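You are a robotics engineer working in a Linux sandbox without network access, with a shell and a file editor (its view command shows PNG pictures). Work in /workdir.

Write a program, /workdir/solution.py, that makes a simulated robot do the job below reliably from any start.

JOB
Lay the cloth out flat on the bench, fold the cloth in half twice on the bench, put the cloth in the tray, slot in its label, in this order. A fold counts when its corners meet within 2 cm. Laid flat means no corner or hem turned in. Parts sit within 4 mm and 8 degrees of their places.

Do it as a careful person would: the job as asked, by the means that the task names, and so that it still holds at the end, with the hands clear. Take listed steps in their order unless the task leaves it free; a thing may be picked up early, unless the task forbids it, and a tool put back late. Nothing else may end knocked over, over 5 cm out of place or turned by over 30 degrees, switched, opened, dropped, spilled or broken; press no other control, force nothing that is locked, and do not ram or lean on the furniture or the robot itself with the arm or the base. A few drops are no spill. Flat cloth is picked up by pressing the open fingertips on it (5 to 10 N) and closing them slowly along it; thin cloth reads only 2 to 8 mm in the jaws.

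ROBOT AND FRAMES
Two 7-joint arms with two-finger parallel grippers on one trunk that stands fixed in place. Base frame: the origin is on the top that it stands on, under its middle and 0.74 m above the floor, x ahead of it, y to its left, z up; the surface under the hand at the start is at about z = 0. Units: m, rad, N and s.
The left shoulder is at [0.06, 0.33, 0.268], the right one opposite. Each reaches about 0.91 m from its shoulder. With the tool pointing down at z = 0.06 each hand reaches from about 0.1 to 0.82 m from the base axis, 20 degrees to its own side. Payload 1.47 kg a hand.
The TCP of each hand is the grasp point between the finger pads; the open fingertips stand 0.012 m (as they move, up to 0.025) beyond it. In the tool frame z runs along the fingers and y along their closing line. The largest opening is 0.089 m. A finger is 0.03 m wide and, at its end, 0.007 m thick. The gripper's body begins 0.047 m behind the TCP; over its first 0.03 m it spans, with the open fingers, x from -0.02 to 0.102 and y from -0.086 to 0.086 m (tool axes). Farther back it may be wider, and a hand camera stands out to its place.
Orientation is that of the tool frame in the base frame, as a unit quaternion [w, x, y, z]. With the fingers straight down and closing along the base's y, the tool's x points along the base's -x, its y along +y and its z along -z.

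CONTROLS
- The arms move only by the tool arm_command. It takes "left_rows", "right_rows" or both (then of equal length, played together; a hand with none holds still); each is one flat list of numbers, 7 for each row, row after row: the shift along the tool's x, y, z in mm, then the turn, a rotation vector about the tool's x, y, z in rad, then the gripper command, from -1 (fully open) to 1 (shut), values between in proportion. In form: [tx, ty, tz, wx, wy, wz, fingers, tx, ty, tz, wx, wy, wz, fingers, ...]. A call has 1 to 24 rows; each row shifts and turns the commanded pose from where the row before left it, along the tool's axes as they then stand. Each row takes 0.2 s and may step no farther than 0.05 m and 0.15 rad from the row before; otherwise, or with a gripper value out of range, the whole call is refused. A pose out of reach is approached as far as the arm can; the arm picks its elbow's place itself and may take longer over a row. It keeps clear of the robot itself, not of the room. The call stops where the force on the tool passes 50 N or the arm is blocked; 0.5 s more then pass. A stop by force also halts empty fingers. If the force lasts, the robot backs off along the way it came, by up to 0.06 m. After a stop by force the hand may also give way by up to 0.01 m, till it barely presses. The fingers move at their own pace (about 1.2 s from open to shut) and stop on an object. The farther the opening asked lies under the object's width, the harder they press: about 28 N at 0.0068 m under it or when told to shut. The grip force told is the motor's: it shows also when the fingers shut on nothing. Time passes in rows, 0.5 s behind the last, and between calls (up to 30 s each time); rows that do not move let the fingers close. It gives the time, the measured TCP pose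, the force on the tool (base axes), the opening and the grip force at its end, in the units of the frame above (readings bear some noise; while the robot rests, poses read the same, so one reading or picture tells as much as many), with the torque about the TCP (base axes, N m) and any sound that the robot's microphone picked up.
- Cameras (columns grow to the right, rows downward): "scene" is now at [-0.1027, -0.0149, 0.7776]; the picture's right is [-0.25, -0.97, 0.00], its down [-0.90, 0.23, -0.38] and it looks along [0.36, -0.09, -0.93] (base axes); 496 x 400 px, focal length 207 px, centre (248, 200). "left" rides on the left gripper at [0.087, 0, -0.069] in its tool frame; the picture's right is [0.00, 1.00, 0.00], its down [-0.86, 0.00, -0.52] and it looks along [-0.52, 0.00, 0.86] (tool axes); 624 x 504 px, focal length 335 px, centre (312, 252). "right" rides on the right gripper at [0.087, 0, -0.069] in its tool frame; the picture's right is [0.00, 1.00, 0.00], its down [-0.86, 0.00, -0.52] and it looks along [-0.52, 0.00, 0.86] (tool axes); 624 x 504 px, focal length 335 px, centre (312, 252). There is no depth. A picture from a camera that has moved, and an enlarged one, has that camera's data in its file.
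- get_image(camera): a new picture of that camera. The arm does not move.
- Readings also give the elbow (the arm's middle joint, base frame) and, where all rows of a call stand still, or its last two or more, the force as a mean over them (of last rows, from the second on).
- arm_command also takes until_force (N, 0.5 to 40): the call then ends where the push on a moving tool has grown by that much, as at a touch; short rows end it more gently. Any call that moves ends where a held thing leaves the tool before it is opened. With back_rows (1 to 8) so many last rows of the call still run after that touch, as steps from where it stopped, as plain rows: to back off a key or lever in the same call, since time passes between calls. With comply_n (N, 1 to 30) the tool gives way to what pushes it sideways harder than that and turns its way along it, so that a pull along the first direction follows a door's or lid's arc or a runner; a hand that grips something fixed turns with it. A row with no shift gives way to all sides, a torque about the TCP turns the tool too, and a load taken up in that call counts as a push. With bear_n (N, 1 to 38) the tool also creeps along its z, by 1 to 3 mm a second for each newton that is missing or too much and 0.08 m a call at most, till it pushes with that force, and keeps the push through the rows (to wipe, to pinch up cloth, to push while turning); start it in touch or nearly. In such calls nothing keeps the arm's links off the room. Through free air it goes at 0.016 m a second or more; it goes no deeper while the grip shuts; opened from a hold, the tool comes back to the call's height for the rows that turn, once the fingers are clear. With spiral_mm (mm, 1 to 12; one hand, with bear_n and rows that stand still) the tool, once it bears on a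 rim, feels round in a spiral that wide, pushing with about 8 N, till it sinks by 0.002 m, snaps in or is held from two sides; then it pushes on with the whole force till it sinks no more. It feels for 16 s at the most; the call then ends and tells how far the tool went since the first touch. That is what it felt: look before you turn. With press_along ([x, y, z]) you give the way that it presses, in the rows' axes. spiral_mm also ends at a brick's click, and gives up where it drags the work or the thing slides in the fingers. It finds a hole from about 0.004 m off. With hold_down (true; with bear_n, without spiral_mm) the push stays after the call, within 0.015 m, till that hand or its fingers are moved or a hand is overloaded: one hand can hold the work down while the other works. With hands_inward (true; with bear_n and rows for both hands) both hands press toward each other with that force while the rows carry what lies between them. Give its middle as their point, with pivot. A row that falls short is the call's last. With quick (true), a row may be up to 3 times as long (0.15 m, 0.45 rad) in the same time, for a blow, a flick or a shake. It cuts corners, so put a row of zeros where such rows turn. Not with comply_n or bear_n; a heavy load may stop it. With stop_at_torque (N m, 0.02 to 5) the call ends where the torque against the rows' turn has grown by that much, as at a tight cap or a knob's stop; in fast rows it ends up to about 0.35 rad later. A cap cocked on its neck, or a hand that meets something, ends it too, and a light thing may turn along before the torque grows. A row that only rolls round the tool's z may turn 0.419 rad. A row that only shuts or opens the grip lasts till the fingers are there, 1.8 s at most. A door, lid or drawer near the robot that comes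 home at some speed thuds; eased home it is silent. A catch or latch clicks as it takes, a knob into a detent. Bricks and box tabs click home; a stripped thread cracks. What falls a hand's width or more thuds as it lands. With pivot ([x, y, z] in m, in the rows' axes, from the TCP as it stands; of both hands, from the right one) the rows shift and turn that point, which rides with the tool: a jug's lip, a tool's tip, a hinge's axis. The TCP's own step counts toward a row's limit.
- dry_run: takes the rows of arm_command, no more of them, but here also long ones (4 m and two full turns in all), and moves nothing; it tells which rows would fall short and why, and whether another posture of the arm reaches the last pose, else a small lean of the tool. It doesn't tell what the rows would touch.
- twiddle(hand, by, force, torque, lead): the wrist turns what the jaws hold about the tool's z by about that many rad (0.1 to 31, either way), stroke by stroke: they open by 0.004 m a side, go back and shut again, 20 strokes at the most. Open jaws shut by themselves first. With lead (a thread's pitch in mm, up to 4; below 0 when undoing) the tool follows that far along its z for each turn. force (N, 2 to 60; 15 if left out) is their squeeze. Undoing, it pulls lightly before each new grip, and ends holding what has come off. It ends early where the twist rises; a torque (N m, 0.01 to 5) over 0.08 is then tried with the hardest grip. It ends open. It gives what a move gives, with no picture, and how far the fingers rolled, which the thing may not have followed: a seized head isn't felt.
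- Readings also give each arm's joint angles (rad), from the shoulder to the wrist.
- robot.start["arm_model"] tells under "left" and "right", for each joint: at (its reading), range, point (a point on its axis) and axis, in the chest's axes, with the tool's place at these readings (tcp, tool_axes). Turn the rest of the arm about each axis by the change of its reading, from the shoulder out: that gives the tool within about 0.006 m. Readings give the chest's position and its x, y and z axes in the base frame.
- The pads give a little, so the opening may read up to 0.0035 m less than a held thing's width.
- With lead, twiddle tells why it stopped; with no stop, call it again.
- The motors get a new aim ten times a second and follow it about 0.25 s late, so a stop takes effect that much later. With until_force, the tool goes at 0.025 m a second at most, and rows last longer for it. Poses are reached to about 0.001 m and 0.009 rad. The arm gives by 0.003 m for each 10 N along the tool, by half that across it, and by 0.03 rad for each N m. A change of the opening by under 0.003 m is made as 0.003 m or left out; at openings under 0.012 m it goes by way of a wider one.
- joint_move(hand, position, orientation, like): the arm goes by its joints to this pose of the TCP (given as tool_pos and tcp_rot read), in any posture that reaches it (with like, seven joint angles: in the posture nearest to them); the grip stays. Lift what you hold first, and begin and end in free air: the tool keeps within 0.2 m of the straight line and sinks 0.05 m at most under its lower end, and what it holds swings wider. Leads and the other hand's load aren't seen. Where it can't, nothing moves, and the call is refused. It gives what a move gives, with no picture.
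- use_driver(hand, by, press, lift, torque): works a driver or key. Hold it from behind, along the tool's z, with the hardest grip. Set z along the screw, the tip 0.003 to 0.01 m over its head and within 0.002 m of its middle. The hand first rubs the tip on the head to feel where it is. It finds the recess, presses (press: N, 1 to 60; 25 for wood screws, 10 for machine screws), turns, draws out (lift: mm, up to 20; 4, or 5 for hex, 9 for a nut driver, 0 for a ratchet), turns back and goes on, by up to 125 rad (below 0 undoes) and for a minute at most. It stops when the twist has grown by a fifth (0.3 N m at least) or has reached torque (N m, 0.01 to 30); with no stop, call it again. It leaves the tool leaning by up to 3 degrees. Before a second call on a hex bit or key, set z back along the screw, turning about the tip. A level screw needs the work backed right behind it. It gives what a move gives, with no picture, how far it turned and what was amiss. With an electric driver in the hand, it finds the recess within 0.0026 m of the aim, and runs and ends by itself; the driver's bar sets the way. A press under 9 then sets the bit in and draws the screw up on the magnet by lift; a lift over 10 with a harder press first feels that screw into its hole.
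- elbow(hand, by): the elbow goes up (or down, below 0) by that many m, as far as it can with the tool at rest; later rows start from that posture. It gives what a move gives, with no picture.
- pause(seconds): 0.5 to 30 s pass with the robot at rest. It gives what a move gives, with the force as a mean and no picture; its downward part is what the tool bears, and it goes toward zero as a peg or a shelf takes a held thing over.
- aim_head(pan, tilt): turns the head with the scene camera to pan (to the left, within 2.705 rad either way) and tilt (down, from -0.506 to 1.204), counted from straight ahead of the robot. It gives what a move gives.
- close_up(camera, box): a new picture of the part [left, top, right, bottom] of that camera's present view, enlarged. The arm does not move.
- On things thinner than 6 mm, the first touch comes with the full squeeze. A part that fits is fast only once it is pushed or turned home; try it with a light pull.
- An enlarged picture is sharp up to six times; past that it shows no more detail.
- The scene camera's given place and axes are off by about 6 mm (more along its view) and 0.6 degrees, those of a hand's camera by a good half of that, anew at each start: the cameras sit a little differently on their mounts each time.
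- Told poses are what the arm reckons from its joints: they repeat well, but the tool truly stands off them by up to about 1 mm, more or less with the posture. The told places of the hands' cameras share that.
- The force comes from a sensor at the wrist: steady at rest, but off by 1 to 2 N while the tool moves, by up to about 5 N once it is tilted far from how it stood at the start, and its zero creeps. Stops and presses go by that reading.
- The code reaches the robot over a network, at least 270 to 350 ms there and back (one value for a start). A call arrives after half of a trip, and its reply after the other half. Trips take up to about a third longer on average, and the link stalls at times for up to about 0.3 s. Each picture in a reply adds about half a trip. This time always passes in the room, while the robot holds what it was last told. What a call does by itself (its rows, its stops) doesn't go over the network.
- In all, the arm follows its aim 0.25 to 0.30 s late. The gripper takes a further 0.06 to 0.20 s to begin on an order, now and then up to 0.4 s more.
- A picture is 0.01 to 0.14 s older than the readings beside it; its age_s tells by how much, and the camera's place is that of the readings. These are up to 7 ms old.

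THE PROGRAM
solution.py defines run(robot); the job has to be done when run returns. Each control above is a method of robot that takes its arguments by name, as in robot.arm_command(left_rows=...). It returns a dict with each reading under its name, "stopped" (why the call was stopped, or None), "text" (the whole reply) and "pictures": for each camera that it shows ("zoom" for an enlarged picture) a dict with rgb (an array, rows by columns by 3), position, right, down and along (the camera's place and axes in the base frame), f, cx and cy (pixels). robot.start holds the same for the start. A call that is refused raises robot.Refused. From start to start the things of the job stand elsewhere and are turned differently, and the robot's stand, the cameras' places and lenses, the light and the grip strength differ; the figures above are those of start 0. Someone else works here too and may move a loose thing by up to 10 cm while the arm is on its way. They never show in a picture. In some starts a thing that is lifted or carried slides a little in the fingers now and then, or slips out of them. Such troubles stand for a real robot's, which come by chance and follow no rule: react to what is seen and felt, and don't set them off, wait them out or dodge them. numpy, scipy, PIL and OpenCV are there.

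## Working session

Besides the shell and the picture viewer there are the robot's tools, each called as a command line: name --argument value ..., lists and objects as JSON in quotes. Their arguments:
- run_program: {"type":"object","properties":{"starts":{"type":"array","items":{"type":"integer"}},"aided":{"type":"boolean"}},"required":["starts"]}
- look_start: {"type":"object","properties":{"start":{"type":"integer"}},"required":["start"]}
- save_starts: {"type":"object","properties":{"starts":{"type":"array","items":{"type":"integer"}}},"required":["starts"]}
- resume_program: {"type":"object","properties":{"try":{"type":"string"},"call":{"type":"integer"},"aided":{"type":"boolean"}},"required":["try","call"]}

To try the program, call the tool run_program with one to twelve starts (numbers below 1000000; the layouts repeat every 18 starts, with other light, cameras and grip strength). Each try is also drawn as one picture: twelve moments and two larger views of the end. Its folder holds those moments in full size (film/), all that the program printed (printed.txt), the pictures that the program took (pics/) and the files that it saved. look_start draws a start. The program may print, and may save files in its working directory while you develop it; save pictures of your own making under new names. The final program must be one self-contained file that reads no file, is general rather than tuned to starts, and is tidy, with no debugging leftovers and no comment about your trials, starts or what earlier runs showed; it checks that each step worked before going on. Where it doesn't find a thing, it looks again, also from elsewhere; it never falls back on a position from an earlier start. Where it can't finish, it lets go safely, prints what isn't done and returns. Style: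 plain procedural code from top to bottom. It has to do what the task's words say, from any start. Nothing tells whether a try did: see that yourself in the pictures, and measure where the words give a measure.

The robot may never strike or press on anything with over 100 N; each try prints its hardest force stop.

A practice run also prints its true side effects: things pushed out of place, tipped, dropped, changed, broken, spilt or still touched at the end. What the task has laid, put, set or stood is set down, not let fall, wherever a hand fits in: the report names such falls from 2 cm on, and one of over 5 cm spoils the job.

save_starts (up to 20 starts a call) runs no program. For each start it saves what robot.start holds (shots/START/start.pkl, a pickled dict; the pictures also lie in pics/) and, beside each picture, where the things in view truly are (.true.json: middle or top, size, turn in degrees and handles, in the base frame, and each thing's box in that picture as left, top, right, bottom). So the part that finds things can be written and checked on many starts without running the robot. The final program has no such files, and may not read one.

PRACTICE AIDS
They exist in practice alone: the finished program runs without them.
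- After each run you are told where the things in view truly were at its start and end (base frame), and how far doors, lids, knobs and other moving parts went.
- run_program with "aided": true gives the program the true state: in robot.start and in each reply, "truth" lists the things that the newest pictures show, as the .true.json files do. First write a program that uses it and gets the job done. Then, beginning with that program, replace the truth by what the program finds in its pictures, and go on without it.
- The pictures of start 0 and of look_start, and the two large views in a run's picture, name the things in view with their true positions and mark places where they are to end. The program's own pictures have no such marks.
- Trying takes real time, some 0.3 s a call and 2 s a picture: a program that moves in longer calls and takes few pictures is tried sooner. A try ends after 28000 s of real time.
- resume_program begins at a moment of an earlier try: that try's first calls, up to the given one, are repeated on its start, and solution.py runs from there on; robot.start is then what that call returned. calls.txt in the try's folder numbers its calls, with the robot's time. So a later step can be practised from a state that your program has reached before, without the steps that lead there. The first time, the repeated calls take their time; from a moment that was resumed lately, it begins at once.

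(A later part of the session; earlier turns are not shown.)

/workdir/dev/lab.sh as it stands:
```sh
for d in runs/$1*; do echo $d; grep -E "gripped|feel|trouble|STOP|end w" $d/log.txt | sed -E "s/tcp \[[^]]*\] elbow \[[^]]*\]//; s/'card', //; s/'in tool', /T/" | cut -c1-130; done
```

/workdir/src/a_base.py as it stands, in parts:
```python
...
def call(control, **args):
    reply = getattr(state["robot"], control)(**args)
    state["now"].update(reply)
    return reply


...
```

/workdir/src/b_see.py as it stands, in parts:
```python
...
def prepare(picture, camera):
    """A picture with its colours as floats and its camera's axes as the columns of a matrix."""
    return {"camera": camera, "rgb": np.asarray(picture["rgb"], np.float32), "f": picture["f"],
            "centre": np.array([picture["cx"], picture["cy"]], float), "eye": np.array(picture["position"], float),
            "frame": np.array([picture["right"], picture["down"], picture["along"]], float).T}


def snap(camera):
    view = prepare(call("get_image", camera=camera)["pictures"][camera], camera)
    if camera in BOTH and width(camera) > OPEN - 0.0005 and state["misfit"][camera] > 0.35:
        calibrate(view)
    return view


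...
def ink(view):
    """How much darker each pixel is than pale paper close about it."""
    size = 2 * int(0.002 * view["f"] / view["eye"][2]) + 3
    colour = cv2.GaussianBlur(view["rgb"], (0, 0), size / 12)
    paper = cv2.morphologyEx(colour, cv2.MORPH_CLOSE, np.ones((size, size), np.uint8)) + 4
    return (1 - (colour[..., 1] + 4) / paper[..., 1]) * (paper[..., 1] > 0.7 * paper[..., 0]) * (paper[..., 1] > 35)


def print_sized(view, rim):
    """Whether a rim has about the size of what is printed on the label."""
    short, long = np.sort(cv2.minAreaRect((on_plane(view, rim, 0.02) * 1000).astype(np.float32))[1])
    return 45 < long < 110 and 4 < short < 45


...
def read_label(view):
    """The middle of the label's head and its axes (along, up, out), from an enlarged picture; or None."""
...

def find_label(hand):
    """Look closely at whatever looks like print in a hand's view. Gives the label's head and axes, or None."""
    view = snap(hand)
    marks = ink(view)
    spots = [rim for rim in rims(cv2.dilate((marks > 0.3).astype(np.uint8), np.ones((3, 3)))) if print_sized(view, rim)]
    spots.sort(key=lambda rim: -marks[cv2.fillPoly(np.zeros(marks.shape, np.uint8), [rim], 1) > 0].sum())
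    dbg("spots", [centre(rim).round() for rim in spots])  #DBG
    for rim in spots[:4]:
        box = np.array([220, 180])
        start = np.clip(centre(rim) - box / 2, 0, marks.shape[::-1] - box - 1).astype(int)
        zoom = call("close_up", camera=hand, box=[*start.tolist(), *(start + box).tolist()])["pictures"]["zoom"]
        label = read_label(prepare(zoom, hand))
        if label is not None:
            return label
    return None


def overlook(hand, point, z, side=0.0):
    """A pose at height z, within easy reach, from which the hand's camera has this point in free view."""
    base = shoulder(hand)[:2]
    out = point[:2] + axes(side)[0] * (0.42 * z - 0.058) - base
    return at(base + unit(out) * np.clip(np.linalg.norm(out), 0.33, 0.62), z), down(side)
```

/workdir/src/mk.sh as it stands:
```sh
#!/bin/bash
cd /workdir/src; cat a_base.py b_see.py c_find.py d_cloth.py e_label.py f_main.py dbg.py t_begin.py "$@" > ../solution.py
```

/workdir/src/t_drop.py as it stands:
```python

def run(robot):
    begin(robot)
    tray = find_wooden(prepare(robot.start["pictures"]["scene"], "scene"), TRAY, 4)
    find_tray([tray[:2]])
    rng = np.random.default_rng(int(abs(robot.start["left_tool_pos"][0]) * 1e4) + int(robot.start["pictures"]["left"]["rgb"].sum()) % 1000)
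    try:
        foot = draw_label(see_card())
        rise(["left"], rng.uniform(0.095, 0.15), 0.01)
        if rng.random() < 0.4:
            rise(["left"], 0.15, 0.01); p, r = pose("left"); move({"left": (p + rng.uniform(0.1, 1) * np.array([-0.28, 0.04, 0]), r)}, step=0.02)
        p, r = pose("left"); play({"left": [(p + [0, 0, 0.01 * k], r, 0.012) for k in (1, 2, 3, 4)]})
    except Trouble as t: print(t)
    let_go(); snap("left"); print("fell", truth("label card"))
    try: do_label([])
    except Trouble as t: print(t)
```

View /workdir/pics/m.png

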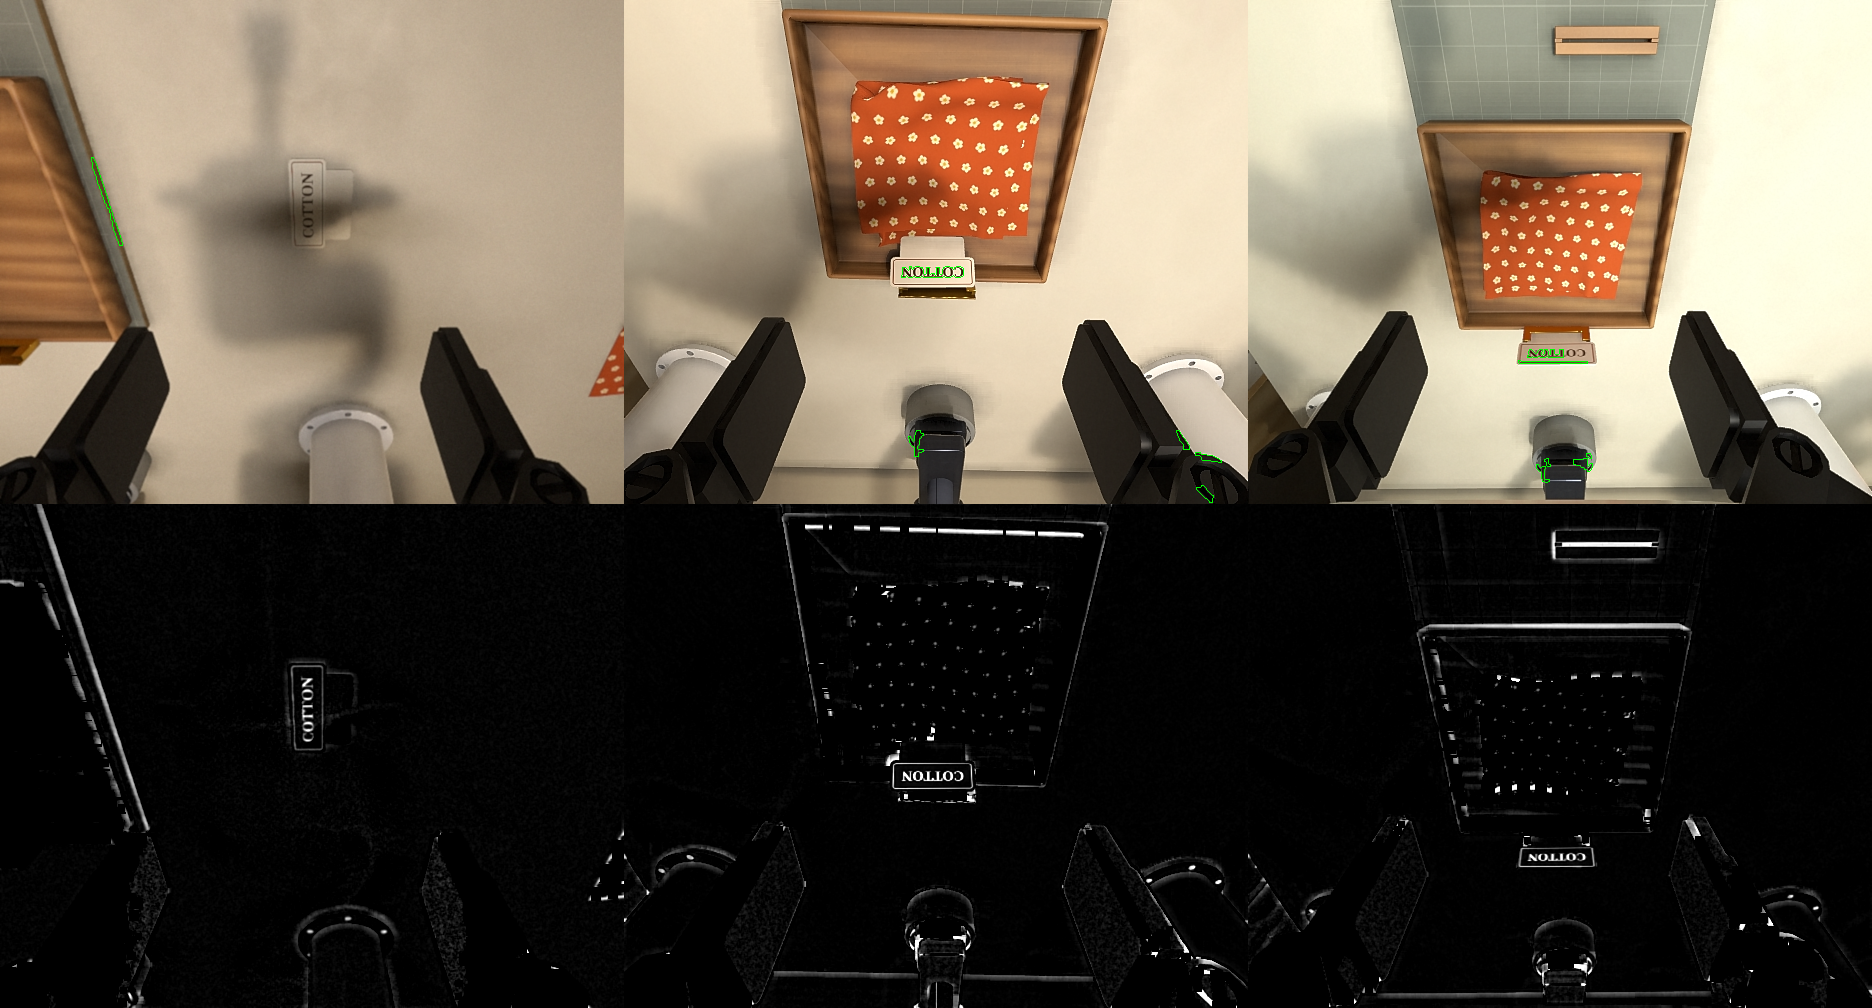

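```bash
cd /workdir/src; python3 - <<'E'
s=open('b_see.py').read()
a=s.index('def find_label'); b=s.index('def overlook')
s=s[:a]+'''def find_label(hand):
    """Look closely where a hand's view looks most like print. Gives the label's head and axes, or None."""
    view = snap(hand)
    density, box = cv2.GaussianBlur(np.clip(ink(view), 0.05, 0.25), (0, 0), 11)[:400], np.array([220, 180])
    for _ in range(3):
        peak = cv2.minMaxLoc(density)[3]
        start = np.clip(peak - box // 2, 0, view["rgb"].shape[1::-1] - box - 1)
        zoom = call("close_up", camera=hand, box=[*start.tolist(), *(start + box).tolist()])["pictures"]["zoom"]
        label = read_label(prepare(zoom, hand))
        if label is not None:
            return label
        cv2.circle(density, peak, 45, 0.0, -1)
    return None


'''+s[b:]
s=s.replace('''    """Whether a rim has about the size of what is printed on the label."""''','''    """Whether a rim has about the size of the border that is printed on the label."""''').replace("45 < long < 110 and 4 < short < 45","60 < long < 110 and 6 < short < 45")
open('b_see.py','w').write(s)
E
./mk.sh t_drop.py
```

```text
(no output)
```

run_program --starts '[60,61,62,63,64,75]' --aided true

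```text
start 60: the program crashed; ended at 112 s after 74 calls; force stops 0; side effects: none; picture: runs/167_start60/film.png
truly, at the start (base frame, m): cloth middle [0.229, -0.733, 0.006], its own corners [[0.345, -0.859, 0.003], [0.385, -0.655, 0.005], [0.096, -0.626, 0.001], [0.083, -0.764, 0.001]], 60% lying open; bench top [0.225, -0.22, 0.0], turned 90.0 degrees; tray top [0.38, 0.01, 0.014], turned 90.0 degrees; label card middle [0.55, -0.03, 0.035], turned 90.0 degrees; tray middle [0.38, 0.01, 0.037], turned 90.0 degrees; fabric project board middle [0.42, 0.01, 0.012], turned 90.0 degrees
truly, at the end (base frame, m): cloth middle [0.229, -0.733, 0.006], its own corners [[0.345, -0.859, 0.003], [0.385, -0.655, 0.005], [0.096, -0.626, 0.001], [0.083, -0.764, 0.001]], 60% lying open; bench top [0.225, -0.22, 0.0], turned 90.0 degrees; tray top [0.38, 0.01, 0.014], turned 90.0 degrees; label card middle [0.391, -0.268, 0.001], turned 0.0 degrees; fabric project board middle [0.42, 0.01, 0.012], turned 90.0 degrees; tray middle [0.38, 0.01, 0.037], turned 90.0 degrees
fell {'name': 'label card', 'centre': [0.581, -0.029, 0.013], 'size': [0.082, 0.053, 0.002], 'yaw': 90.0, 'tilt': 153, 'foot_top_z': [0.0, 0.025]}
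Trying again: the label was not gripped.
Traceback (most recent call last):
  File "solution.py", line 1150, in run
    try: do_label([])
         ~~~~~~~~^^^^
  File "solution.py", line 1020, in do_label
    label = see_label("left", [tray + shift for shift in ([-0.02, 0], [0.19, -0.03], [0, -0.27], [0.17, 0.08], [0.15, -0.2])])
  File "solution.py", line 846, in see_label
    swing_to(hand, *overlook(hand, place, 0.22))
    ~~~~~~~~^^^^^^^^^^^^^^^^^^^^^^^^^^^^^^^^^^^^
  File "solution.py", line 176, in swing_to
    reply = call("joint_move", hand=hand, position=np.asarray(place, float).tolist(), orientation=[w, x, y, z],
  File "solution.py", line 1090, in call
    reply = _call(control, **args)
  File "solution.py", line 75, in call
    reply = getattr(state["robot"], control)(**args)
Refused: it found no way there; nothing moved

start 61: the program ran to its end; ended at 74 s after 44 calls; force stops 0; side effects: none; picture: runs/167_start61/film.png
truly, at the start (base frame, m): cloth middle [0.292, -0.7, 0.006], its own corners [[0.433, -0.796, 0.003], [0.425, -0.588, 0.005], [0.137, -0.628, 0.001], [0.156, -0.765, 0.001]], 59% lying open; bench top [0.225, -0.22, 0.0], turned 90.0 degrees; tray top [0.38, 0.01, 0.014], turned 90.0 degrees; label card middle [0.55, -0.03, 0.035], turned 90.0 degrees; tray middle [0.38, 0.01, 0.037], turned 90.0 degrees; fabric project board middle [0.42, 0.01, 0.012], turned 90.0 degrees
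truly, at the end (base frame, m): cloth middle [0.292, -0.7, 0.006], its own corners [[0.433, -0.796, 0.003], [0.425, -0.588, 0.005], [0.137, -0.628, 0.001], [0.156, -0.765, 0.001]], 59% lying open; bench top [0.225, -0.22, 0.0], turned 90.0 degrees; tray top [0.38, 0.01, 0.014], turned 90.0 degrees; label card middle [0.271, 0.01, 0.065], turned 90.0 degrees; tray middle [0.38, 0.01, 0.037], turned 90.0 degrees; fabric project board middle [0.42, 0.01, 0.012], turned 90.0 degrees
fell {'name': 'label card', 'centre': [0.55, -0.031, 0.035], 'size': [0.082, 0.053, 0.002], 'yaw': 90.0, 'tilt': 90, 'foot_top_z': [0.009, 0.062]}
card [271, 10, 65] 90.0 90

start 62: the program ran to its end; ended at 357 s after 256 calls; force stops 0; side effects: none; picture: runs/167_start62/film.png
truly, at the start (base frame, m): cloth middle [0.24, -0.714, 0.006], its own corners [[0.379, -0.815, 0.003], [0.378, -0.607, 0.005], [0.088, -0.636, 0.001], [0.103, -0.774, 0.001]], 59% lying open; bench top [0.225, -0.22, 0.0], turned 90.0 degrees; tray top [0.38, 0.01, 0.014], turned 90.0 degrees; label card middle [0.55, -0.03, 0.035], turned 90.0 degrees; tray middle [0.38, 0.01, 0.037], turned 90.0 degrees; fabric project board middle [0.42, 0.01, 0.012], turned 90.0 degrees
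truly, at the end (base frame, m): cloth middle [0.24, -0.714, 0.006], its own corners [[0.379, -0.815, 0.003], [0.378, -0.607, 0.005], [0.088, -0.636, 0.001], [0.103, -0.774, 0.001]], 59% lying open; bench top [0.225, -0.22, 0.0], turned 90.0 degrees; tray top [0.38, 0.01, 0.014], turned 90.0 degrees; label card middle [0.413, -0.285, 0.001], turned -1.0 degrees; tray middle [0.38, 0.01, 0.037], turned 90.0 degrees; fabric project board middle [0.42, 0.01, 0.012], turned 90.0 degrees
fell {'name': 'label card', 'centre': [0.521, -0.03, 0.018], 'size': [0.082, 0.053, 0.002], 'yaw': 90.0, 'tilt': 17, 'foot_top_z': [0.009, 0.026]}
Trying again: the label was not gripped.
Trying again: the label was not gripped.
Trying again: the label was not gripped.
Trying again: the label was not gripped.
Trying again: the label was not gripped.
Trying again: the label was not gripped.
Trying again: the label was not gripped.
Trying again: the label was not gripped.
the label could not be slotted in

start 63: the program ran to its end; ended at 241 s after 169 calls; force stops 0; side effects: none; picture: runs/167_start63/film.png
truly, at the start (base frame, m): cloth middle [0.208, -0.737, 0.006], its own corners [[0.337, -0.85, 0.003], [0.354, -0.642, 0.005], [0.063, -0.646, 0.001], [0.066, -0.785, 0.001]], 60% lying open; bench top [0.225, -0.22, 0.0], turned 90.0 degrees; tray top [0.38, 0.01, 0.014], turned 90.0 degrees; label card middle [0.55, -0.03, 0.035], turned 90.0 degrees; tray middle [0.38, 0.01, 0.037], turned 90.0 degrees; fabric project board middle [0.42, 0.01, 0.012], turned 90.0 degrees
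truly, at the end (base frame, m): cloth middle [0.208, -0.737, 0.006], its own corners [[0.337, -0.85, 0.003], [0.354, -0.642, 0.005], [0.063, -0.646, 0.001], [0.066, -0.785, 0.001]], 60% lying open; bench top [0.225, -0.22, 0.0], turned 90.0 degrees; tray top [0.379, 0.01, 0.014], turned 90.0 degrees; label card middle [0.405, -0.023, 0.015], turned 92.0 degrees; tray middle [0.379, 0.01, 0.037], turned 90.0 degrees; fabric project board middle [0.419, 0.01, 0.012], turned 90.0 degrees
fell {'name': 'label card', 'centre': [0.407, -0.014, 0.015], 'size': [0.082, 0.053, 0.002], 'yaw': 90.0, 'tilt': 0, 'foot_top_z': [0.014, 0.016]}
Trying again: the label was not gripped.
Trying again: the label was not gripped.
Trying again: the label was not gripped.
Trying again: the label was not gripped.
Trying again: the label was not gripped.
Trying again: the label was not gripped.
Trying again: the label was not gripped.
Trying again: the label was not gripped.
the label could not be slotted in

start 64: the program crashed; ended at 114 s after 70 calls; force stops 0; side effects: fabric label is still touched; picture: runs/167_start64/film.png
truly, at the start (base frame, m): cloth middle [0.184, -0.716, 0.006], its own corners [[0.318, -0.822, 0.003], [0.325, -0.614, 0.005], [0.035, -0.633, 0.001], [0.044, -0.772, 0.001]], 60% lying open; bench top [0.225, -0.22, 0.0], turned 90.0 degrees; tray top [0.38, 0.01, 0.014], turned 90.0 degrees; label card middle [0.55, -0.03, 0.035], turned 90.0 degrees; fabric project board middle [0.42, 0.01, 0.012], turned 90.0 degrees; tray middle [0.38, 0.01, 0.037], turned 90.0 degrees
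truly, at the end (base frame, m): cloth middle [0.184, -0.716, 0.006], its own corners [[0.318, -0.822, 0.003], [0.325, -0.614, 0.005], [0.035, -0.633, 0.001], [0.044, -0.772, 0.001]], 60% lying open; bench top [0.225, -0.22, 0.0], turned 90.0 degrees; tray top [0.38, 0.01, 0.014], turned 90.0 degrees; label card middle [0.393, -0.269, 0.145], turned 0.0 degrees; fabric project board middle [0.42, 0.01, 0.012], turned 90.0 degrees; tray middle [0.38, 0.01, 0.037], turned 90.0 degrees
fell {'name': 'label card', 'centre': [0.38, 0.001, 0.015], 'size': [0.082, 0.053, 0.002], 'yaw': 91.0, 'tilt': 180, 'foot_top_z': [0.014, 0.016]}
Trying again: the label was not gripped.
Traceback (most recent call last):
  File "solution.py", line 1150, in run
    try: do_label([])
         ~~~~~~~~^^^^
  File "solution.py", line 1020, in do_label
    label = see_label("left", [tray + shift for shift in ([-0.02, 0], [0.19, -0.03], [0, -0.27], [0.17, 0.08], [0.15, -0.2])])
  File "solution.py", line 846, in see_label
    swing_to(hand, *overlook(hand, place, 0.22))
    ~~~~~~~~^^^^^^^^^^^^^^^^^^^^^^^^^^^^^^^^^^^^
  File "solution.py", line 176, in swing_to
    reply = call("joint_move", hand=hand, position=np.asarray(place, float).tolist(), orientation=[w, x, y, z],
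  File "solution.py", line 1090, in call
    reply = _call(control, **args)
  File "solution.py", line 75, in call
    reply = getattr(state["robot"], control)(**args)
Refused: it found no way there; nothing moved

start 75: the program ran to its end; ended at 73 s after 39 calls; force stops 0; side effects: none; picture: runs/167_start75/film.png
truly, at the start (base frame, m): cloth middle [0.294, -0.287, 0.006], its own corners [[0.414, -0.409, 0.003], [0.447, -0.204, 0.005], [0.156, -0.186, 0.001], [0.148, -0.324, 0.001]], 60% lying open; bench top [0.225, 0.18, 0.0], turned 90.0 degrees; tray top [0.38, 0.41, 0.014], turned 90.0 degrees; label card middle [0.55, 0.37, 0.035], turned 90.0 degrees; tray middle [0.38, 0.41, 0.037], turned 90.0 degrees; fabric project board middle [0.42, 0.41, 0.012], turned 90.0 degrees
truly, at the end (base frame, m): cloth middle [0.294, -0.287, 0.006], its own corners [[0.414, -0.409, 0.003], [0.447, -0.204, 0.005], [0.156, -0.186, 0.001], [0.148, -0.324, 0.001]], 60% lying open; bench top [0.225, 0.18, 0.0], turned 90.0 degrees; tray top [0.38, 0.41, 0.014], turned 90.0 degrees; label card middle [0.273, 0.409, 0.065], turned 90.0 degrees; tray middle [0.38, 0.41, 0.037], turned 90.0 degrees; fabric project board middle [0.42, 0.41, 0.012], turned 90.0 degrees
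fell {'name': 'label card', 'centre': [0.55, 0.369, 0.035], 'size': [0.082, 0.053, 0.002], 'yaw': 90.0, 'tilt': 90, 'foot_top_z': [0.009, 0.062]}
card [273, 409, 65] 90.0 94
```

```bash
cd /workdir; for d in runs/167*; do echo $d; grep -E "label|edges|trouble|STOP|passed|seated|short" $d/log.txt | sed -E "s/tcp \[[^]]*\] elbow \[[^]]*\]//; s/'card', //; s/'in tool', /T/" | cut -c1-130 | head -24; done
```

```text
runs/167_start60
[41] label 0.07 [591, -30, 10] [90. 23. -1.] [-0.14  0.92]
[41] label err [0, -1, 1] yaw -90/90 tilt 23/153
[41] seated? [322, -40, -67] [-0.01 -0.39  0.92]
[53] edges stopped in row 12 (left hand): the force on the tool changed by as much as was asked; the commanded pose now lies on th
[78] label 0.10 [391, -282, 4] [ 0.  0. -1.] [-0.2   0.15]
[78] label err [1, -3, 3] yaw -180/0 tilt 1/180
[87] edges stopped in row 12 (right hand): the force on the tool changed by as much as was asked; the commanded pose now lies on t
[89] STOP stopped in row 4 (right hand): the held thing left the tool; the commanded pose is now the measured one
[89] trouble w 88.7  ([391, -268, 1], T[-64, 277, 248], 0.0, 180, [0, 2])
runs/167_start61
[71] label 0.07 [271, 10, 75] [  97. -271.   -8.] [ 0.   -0.42]
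[71] label err [0, 0, -1] yaw 90/90 tilt 89/90
[71] seated? [-1, -2, -1] [0.   1.   0.02]
runs/167_start62
[41] label 0.03 [511, -31, 14] [ 90. -17.   0.] [ 1.08 -0.61]
[41] label err [1, -1, -1] yaw 90/90 tilt 17/17
[41] seated? [239, -39, -62] [-0.   -0.29  0.96]
[54] edges stopped in row 13 (left hand): the force on the tool changed by as much as was asked; the commanded pose now lies on th
[78] label 0.07 [390, -281, 7] [179.   1.   2.] [-0.17  0.15]
[78] label err [1, 0, 6] yaw -1/-1 tilt 2/0
[88] edges stopped in row 12 (right hand): the force on the tool changed by as much as was asked; the commanded pose now lies on t
[91] STOP stopped in row 10 (right hand): the held thing left the tool; the commanded pose is now the measured one
[91] trouble w 88.8  ([392, -292, 1], T[-66, 301, 248], -1.0, 0, [0, 2])
[110] label 0.10 [397, -279, 4] [180.  -0.   1.] [-0.29  0.12]
[110] label err [5, 2, 3] yaw 0/-1 tilt 1/0
[110] seated? [125, -287, -72] [0.01 0.   1.  ]
[124] edges stopped in row 13 (left hand): the force on the tool changed by as much as was asked; the commanded pose now lies on t
[127] trouble w 77.0  ([397, -292, 1], T[13, 0, 18], -1.0, 0, [0, 2])
[152] label 0.07 [400, -279, 4] [180.   3.   1.] [-0.23  0.14]
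[152] label err [3, 1, 4] yaw -0/-1 tilt 3/0
[152] seated? [127, -288, -72] [ 0.02 -0.05  1.  ]
[163] edges stopped in row 12 (left hand): the force on the tool changed by as much as was asked; the commanded pose now lies on t
[166] trouble w 77.3  ([401, -290, 1], T[10, 0, 17], 0.0, 0, [0, 2])
[187] label 0.08 [404, -278, 2] [180.   0.   0.] [-0.29  0.15]
[187] label err [3, 0, 1] yaw -0/0 tilt 1/0
[187] seated? [131, -287, -75] [ 0.01 -0.01  1.  ]
[198] edges stopped in row 12 (left hand): the force on the tool changed by as much as was asked; the commanded pose now lies on t
[201] trouble w 77.0  ([403, -288, 1], T[9, 1, 17], 0.0, 0, [0, 2])
runs/167_start63
[38] label 0.06 [395, -15, 16] [90.  4.  2.] [ 0.64 -0.68]
[38] label err [-1, -1, 0] yaw 90/90 tilt 4/0
[38] seated? [126, -24, -60] [-0.03  0.07  1.  ]
[50] edges stopped in row 12 (left hand): the force on the tool changed by as much as was asked; the commanded pose now lies on th
[53] trouble w 77.9  ([407, -17, 15], T[11, 2, 17], 91.0, 0, [14, 15])
[67] label 0.07 [395, -18, 17] [90.  3. -1.] [ 0.65 -0.65]
[67] label err [-1, -1, 2] yaw 90/91 tilt 3/0
[67] seated? [126, -27, -59] [0.02 0.05 1.  ]
[76] edges stopped in row 13 (left hand): the force on the tool changed by as much as was asked; the commanded pose now lies on th
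[79] STOP stopped in row 10 (left hand): the held thing left the tool; the commanded pose is now the measured one
[79] trouble w 75.5  ([407, -18, 15], T[12, -2, 18], 91.0, 0, [14, 16])
[94] label 0.08 [395, -18, 17] [91.  3. -1.] [ 0.65 -0.64]
[94] label err [-1, -1, 2] yaw 91/91 tilt 3/0
[94] seated? [127, -27, -59] [0.02 0.05 1.  ]
[102] edges stopped in row 13 (left hand): the force on the tool changed by as much as was asked; the commanded pose now lies on t
[106] trouble w 76.5  ([406, -17, 15], T[10, -2, 17], 91.0, 0, [14, 16])
[121] label 0.07 [395, -18, 17] [91.  3. -0.] [ 0.65 -0.67]
[121] label err [-1, -1, 2] yaw 91/91 tilt 3/0
[121] seated? [126, -26, -59] [0.01 0.05 1.  ]
[129] edges stopped in row 13 (left hand): the force on the tool changed by as much as was asked; the commanded pose now lies on t
[132] STOP stopped in row 10 (left hand): the held thing left the tool; the commanded pose is now the measured one
[132] trouble w 76.5  ([406, -18, 15], T[10, -1, 17], 91.0, 0, [14, 16])
[146] label 0.07 [395, -20, 17] [91.  3. -0.] [ 0.62 -0.63]
[146] label err [0, -1, 2] yaw 91/91 tilt 3/0
runs/167_start64
[40] label 0.08 [390, 1, 17] [91.  3.  0.] [-0.67  0.58]
[40] label err [-1, 0, 2] yaw -89/91 tilt 3/180
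[40] seated? [120, -8, -60] [ 0.   -0.05  1.  ]
[52] edges stopped in row 12 (left hand): the force on the tool changed by as much as was asked; the commanded pose now lies on th
[80] label 0.07 [392, -280, 8] [180.  -0.   2.] [ 0.12 -0.18]
[80] label err [1, 0, 7] yaw -180/0 tilt 2/180
[89] edges stopped in row 12 (right hand): the force on the tool changed by as much as was asked; the commanded pose now lies on t
[91] STOP stopped in row 4 (right hand): the held thing left the tool; the commanded pose is now the measured one
[91] trouble w 88.7  ([393, -269, 1], T[-61, 278, 249], 0.0, 180, [0, 2])
runs/167_start75
[71] label 0.11 [275, 409, 74] [84. 93.  5.] [-0.   -0.67]
[71] label err [1, 0, -2] yaw 89/90 tilt 93/94
[71] seated? [5, 0, -2] [ 0.01  1.   -0.06]
```

```bash
cd /workdir/src; wc -l *.py; cat fin.sh mk.sh pp.sh; cat a_base.py
```

```text
  196 a_base.py
  248 b_see.py
   46 c_find.py
  312 d_cloth.py
   78 dbg.py
  156 e_label.py
   88 f_main.py
   15 off.py
   10 t_all.py
   11 t_begin.py
   43 t_c.py
   46 t_c2.py
   37 t_c3.py
   42 t_c4.py
   42 t_c5.py
   43 t_c6.py
   54 t_c7.py
    8 t_d.py
   16 t_drop.py
    7 t_f.py
   31 t_flat.py
    6 t_g.py
    4 t_h.py
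   22 t_j.py
   20 t_l.py
    6 t_lab.py
   11 t_lab0.py
   27 t_lab1.py
   31 t_lab2.py
   30 t_p.py
   34 t_pick.py
    6 t_q.py
   19 t_s.py
   36 t_t.py
    9 t_two.py
   53 t_u.py
   31 t_w.py
    6 t_x.py
 1880 total
#!/bin/bash
cd /workdir/src; cat a_base.py b_see.py c_find.py d_cloth.py e_label.py f_main.py | grep -v '#DBG' > ../solution.py
python3 -m pyflakes ../solution.py 2>/dev/null; wc ../solution.py
#!/bin/bash
cd /workdir/src; cat a_base.py b_see.py c_find.py d_cloth.py e_label.py f_main.py dbg.py t_begin.py "$@" > ../solution.py
#!/bin/bash
# pp.sh main.py 'PARAMS'
echo "$2" > /tmp/par.py; /workdir/src/mk.sh /tmp/par.py $1
"""Lay a cloth flat, fold it twice, put it in the tray and slot in the tray's label."""
import cv2
import numpy as np
from scipy import ndimage
from scipy.optimize import least_squares
from scipy.spatial import ConvexHull
from scipy.spatial.transform import Rotation

STEPS = ["lay the cloth flat", "fold it once", "fold it twice", "put it in the tray", "slot in the label"]
BOTH = ("left", "right")
SIDE = {"left": 1.0, "right": -1.0}
OPEN = 0.089            # widest opening of the jaws
CLOTH = 0.28            # length of the cloth's sides
CARD = 0.08             # length of the label's top edge
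CARD_TOP = 0.061        # height of that edge while the label is in its stand
BORDER = (0.0377, 0.0118)   # half the length and height inside the border that is printed on the label's head
FOOT = 0.0375           # from the middle of the label's head to the end of its foot
RIM = 0.039             # height of the tray's walls
HOLDER = {"back": 0.0648, "end": 0.0598, "floor": 0.039}    # heights of the parts of the label's slot
ROOM = 1.05             # nothing of the job lies farther than this from the robot
TIPS = 0.026            # height of the TCP over the surface that the fingertips touch
PROPPED = 0.006         # jaws that stay wider than this are propped open by a loop of cloth
LANDING = 65            # heading along which the cloth is laid down after its second fold

# The hand's camera, and edges of the open finger (two ends in mm, points on it), in the tool frame.
CAMERA_PLACE = np.array([0.0866, 0.0, -0.0691])
CAMERA_AXES = np.array([[0.0, 1.0, 0.0], [-0.8559, 0.0, -0.5171], [-0.5171, 0.0, 0.8559]]).T
FINGER_EDGES = (((15, 46.6, 9.9), (15, 50.6, 9.9), 5), ((15, 51.6, 8), (15, 51.6, -4), 12),
                ((9, 44.4, 10.5), (-8, 44.4, 10.5), 14), ((-15, 44.4, 4.5), (-15, 44.4, -17.5), 18))

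# Shapes as boxes (along, across, heights): the tray with its label holder, and the label's stand.
TRAY = (((-0.112, 0.112), (-0.112, 0.112), (0.009, 0.039)), ((-0.112, -0.1045), (-0.037, 0.037), (0.039, 0.063)))
STAND = (((-0.010, 0.010), (-0.037, 0.037), (0.009, 0.023)),)

state = {}              # the robot, its newest readings, and what has been found so far


class Trouble(Exception):
    """A step has failed in a way that the step itself cannot mend."""


# ---------------------------------------------------------------- geometry

def unit(v):
    return np.asarray(v, float) / np.linalg.norm(v)


def heading(v):
    return float(np.degrees(np.arctan2(v[1], v[0])))


def axes(angle):
    """The level direction at this heading, and the one to its left."""
    c, s = np.cos(np.radians(angle)), np.sin(np.radians(angle))
    return np.array([c, s]), np.array([-s, c])


def wrap(angle, period=360.0):
    return (angle + period / 2) % period - period / 2


def at(point, z):
    return np.array([point[0], point[1], z], float)


def down(side, lean=0.0, roll=0.0):
    """Fingers down, camera towards heading `side`, wrist leaning `lean` degrees towards the camera."""
    turn = Rotation.from_euler("ZYX", [side, lean, roll], degrees=True).as_matrix()
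    return turn @ np.diag([1.0, -1.0, -1.0])


# ---------------------------------------------------------------- the arms

def call(control, **args):
    reply = getattr(state["robot"], control)(**args)
    state["now"].update(reply)
    return reply


def pose(hand):
    w, x, y, z = state["now"][hand + "_tcp_rot"]
    return np.array(state["now"][hand + "_tool_pos"], float), Rotation.from_quat([x, y, z, w]).as_matrix()


def width(hand):
    return state["now"][hand + "_grip_width"]


def holds(hand):
    return state["now"][hand + "_finger_force"] > 2 and width(hand) > 0.0007


def play(paths, **options):
    """Run lists of (place, turn, opening), one for each hand. Gives why it stopped, or None."""
    rows = {}
    for hand, path in paths.items():
        place, turn = pose(hand)
        rows[hand] = []
        for p, r, opening in path:
            rows[hand].append([*(turn.T @ (p - place) * 1000), *Rotation.from_matrix(turn.T @ r).as_rotvec(),
                               np.clip(1 - 2 * opening / OPEN, -1, 1)])
            place, turn = p, r
        state["opening"][hand] = path[-1][2]
    for first in range(0, len(rows[hand]), 24):
        args = {h + "_rows": np.ravel(rows[h][first:first + 24]).tolist() for h in rows}
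        stopped = call("arm_command", **args, **options)["stopped"]
        if stopped and "until_force" not in options: dbg("STOP", stopped)  #DBG
        if stopped:
            return stopped
    return None


def route(stops, step, swing=0.13):
    """Straight lines through stops, each a dict of hand: (place, turn) or (place, turn, opening)."""
    last = {hand: (*pose(hand), state["opening"][hand]) for hand in stops[0]}
    paths = {hand: [] for hand in last}
    for stop in stops:
        spin = {h: Rotation.from_matrix(last[h][1].T @ stop[h][1]).as_rotvec() for h in last}
        count = int(max(max(np.linalg.norm(stop[h][0] - last[h][0]) / step, np.linalg.norm(spin[h]) / swing)
                        for h in last)) + 1
        for hand, (place, turn, opening) in last.items():
            goal = (*stop[hand], opening)[:3]
            for share in np.arange(1, count + 1) / count:
                paths[hand].append((place + (goal[0] - place) * share,
                                    turn @ Rotation.from_rotvec(spin[hand] * share).as_matrix(), goal[2]))
            last[hand] = goal
    return paths


def move(*stops, step=0.04):
    """Move through the stops; it is trouble if a hand is stopped or falls far short."""
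    stopped = play(route(stops, step))
    if stopped and "left the tool" in stopped and all(state["opening"][hand] > 0 for hand in stops[0]):
        stopped = play(route(stops[-1:], step))
    for hand, goal in stops[-1].items():
        if np.linalg.norm(pose(hand)[0] - goal[0]) > 0.008: dbg("short", hand, goal[0], pose(hand)[0] - goal[0])  #DBG
        if stopped or np.linalg.norm(pose(hand)[0] - goal[0]) > 0.025:
            raise Trouble("the %s hand did not get there (%s)" % (hand, stopped or "out of reach"))


def rise(hands, z, step=0.03):
    move({h: (at(pose(h)[0], max(z, pose(h)[0][2])), pose(h)[1]) for h in hands}, step=step)


def set_jaws(hands, opening):
    play({h: [(*pose(h), opening)] for h in hands})


def shoulder(hand):
    start = state["robot"].start
    return np.add(start["arm_model"][hand]["point"][0], start["chest position"])


def posture(hand, place, turn):
    """Joint angles for a pose with the elbow straight up, and how far they miss it."""
    start = state["robot"].start
    arm = start["arm_model"][hand]

    def miss(angles):
        spin, shift = np.eye(3), np.array(start["chest position"], float)
        for axis, point, change in zip(arm["axis"], np.array(arm["point"]), angles - arm["at"]):
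            joint = Rotation.from_rotvec(unit(axis) * change).as_matrix()
            spin, shift = spin @ joint, shift + spin @ (point - joint @ point)
        error = Rotation.from_matrix(np.array(arm["tool_axes"]) @ spin.T @ turn).as_rotvec()
        return np.r_[spin @ arm["tcp"] + shift - place, 0.1 * error, 0.005 * angles[2]]

    way, sense = heading(place - shoulder(hand)), np.sign(arm["axis"][0][2])
    guess = [sense * np.radians(way), 0.2, 0, 1.8, 0, 1.0, -sense * np.radians(wrap(heading(turn[:, 0]) - way))]
    fit = least_squares(miss, guess)
    return fit.x, np.abs(fit.fun[:6]).max()


def swing_to(hand, place, turn):
    """Go by the joints, through free air, and arrive with the elbow straight up."""
    x, y, z, w = Rotation.from_matrix(turn).as_quat().tolist()
    reply = call("joint_move", hand=hand, position=np.asarray(place, float).tolist(), orientation=[w, x, y, z],
                 like=posture(hand, place, turn)[0].tolist())
    if reply["stopped"]:
        raise Trouble("the %s arm was stopped (%s)" % (hand, reply["stopped"]))


def touch(hand, floor):
    """Lower a hand till it meets something; it is trouble if it meets nothing."""
    place, turn = pose(hand)
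    if not play(route([{hand: (at(place, floor + TIPS - 0.012), turn)}], 0.003), until_force=3):
        raise Trouble("the %s hand felt nothing under it" % hand)


def drag(hand, stops, step=0.018):
    """Press on the cloth and slide it through stops of (point, degrees turned in all)."""
    place, turn = pose(hand)
    paths = route([{hand: (place, turn)}] * 3 + [
        {hand: (at(point, place[2]), Rotation.from_euler("z", angle, degrees=True).as_matrix() @ turn)}
        for point, angle in stops], step, 0.1)
    if play(paths, bear_n=4):
        raise Trouble("the %s hand was stopped as it slid the cloth" % hand)
```

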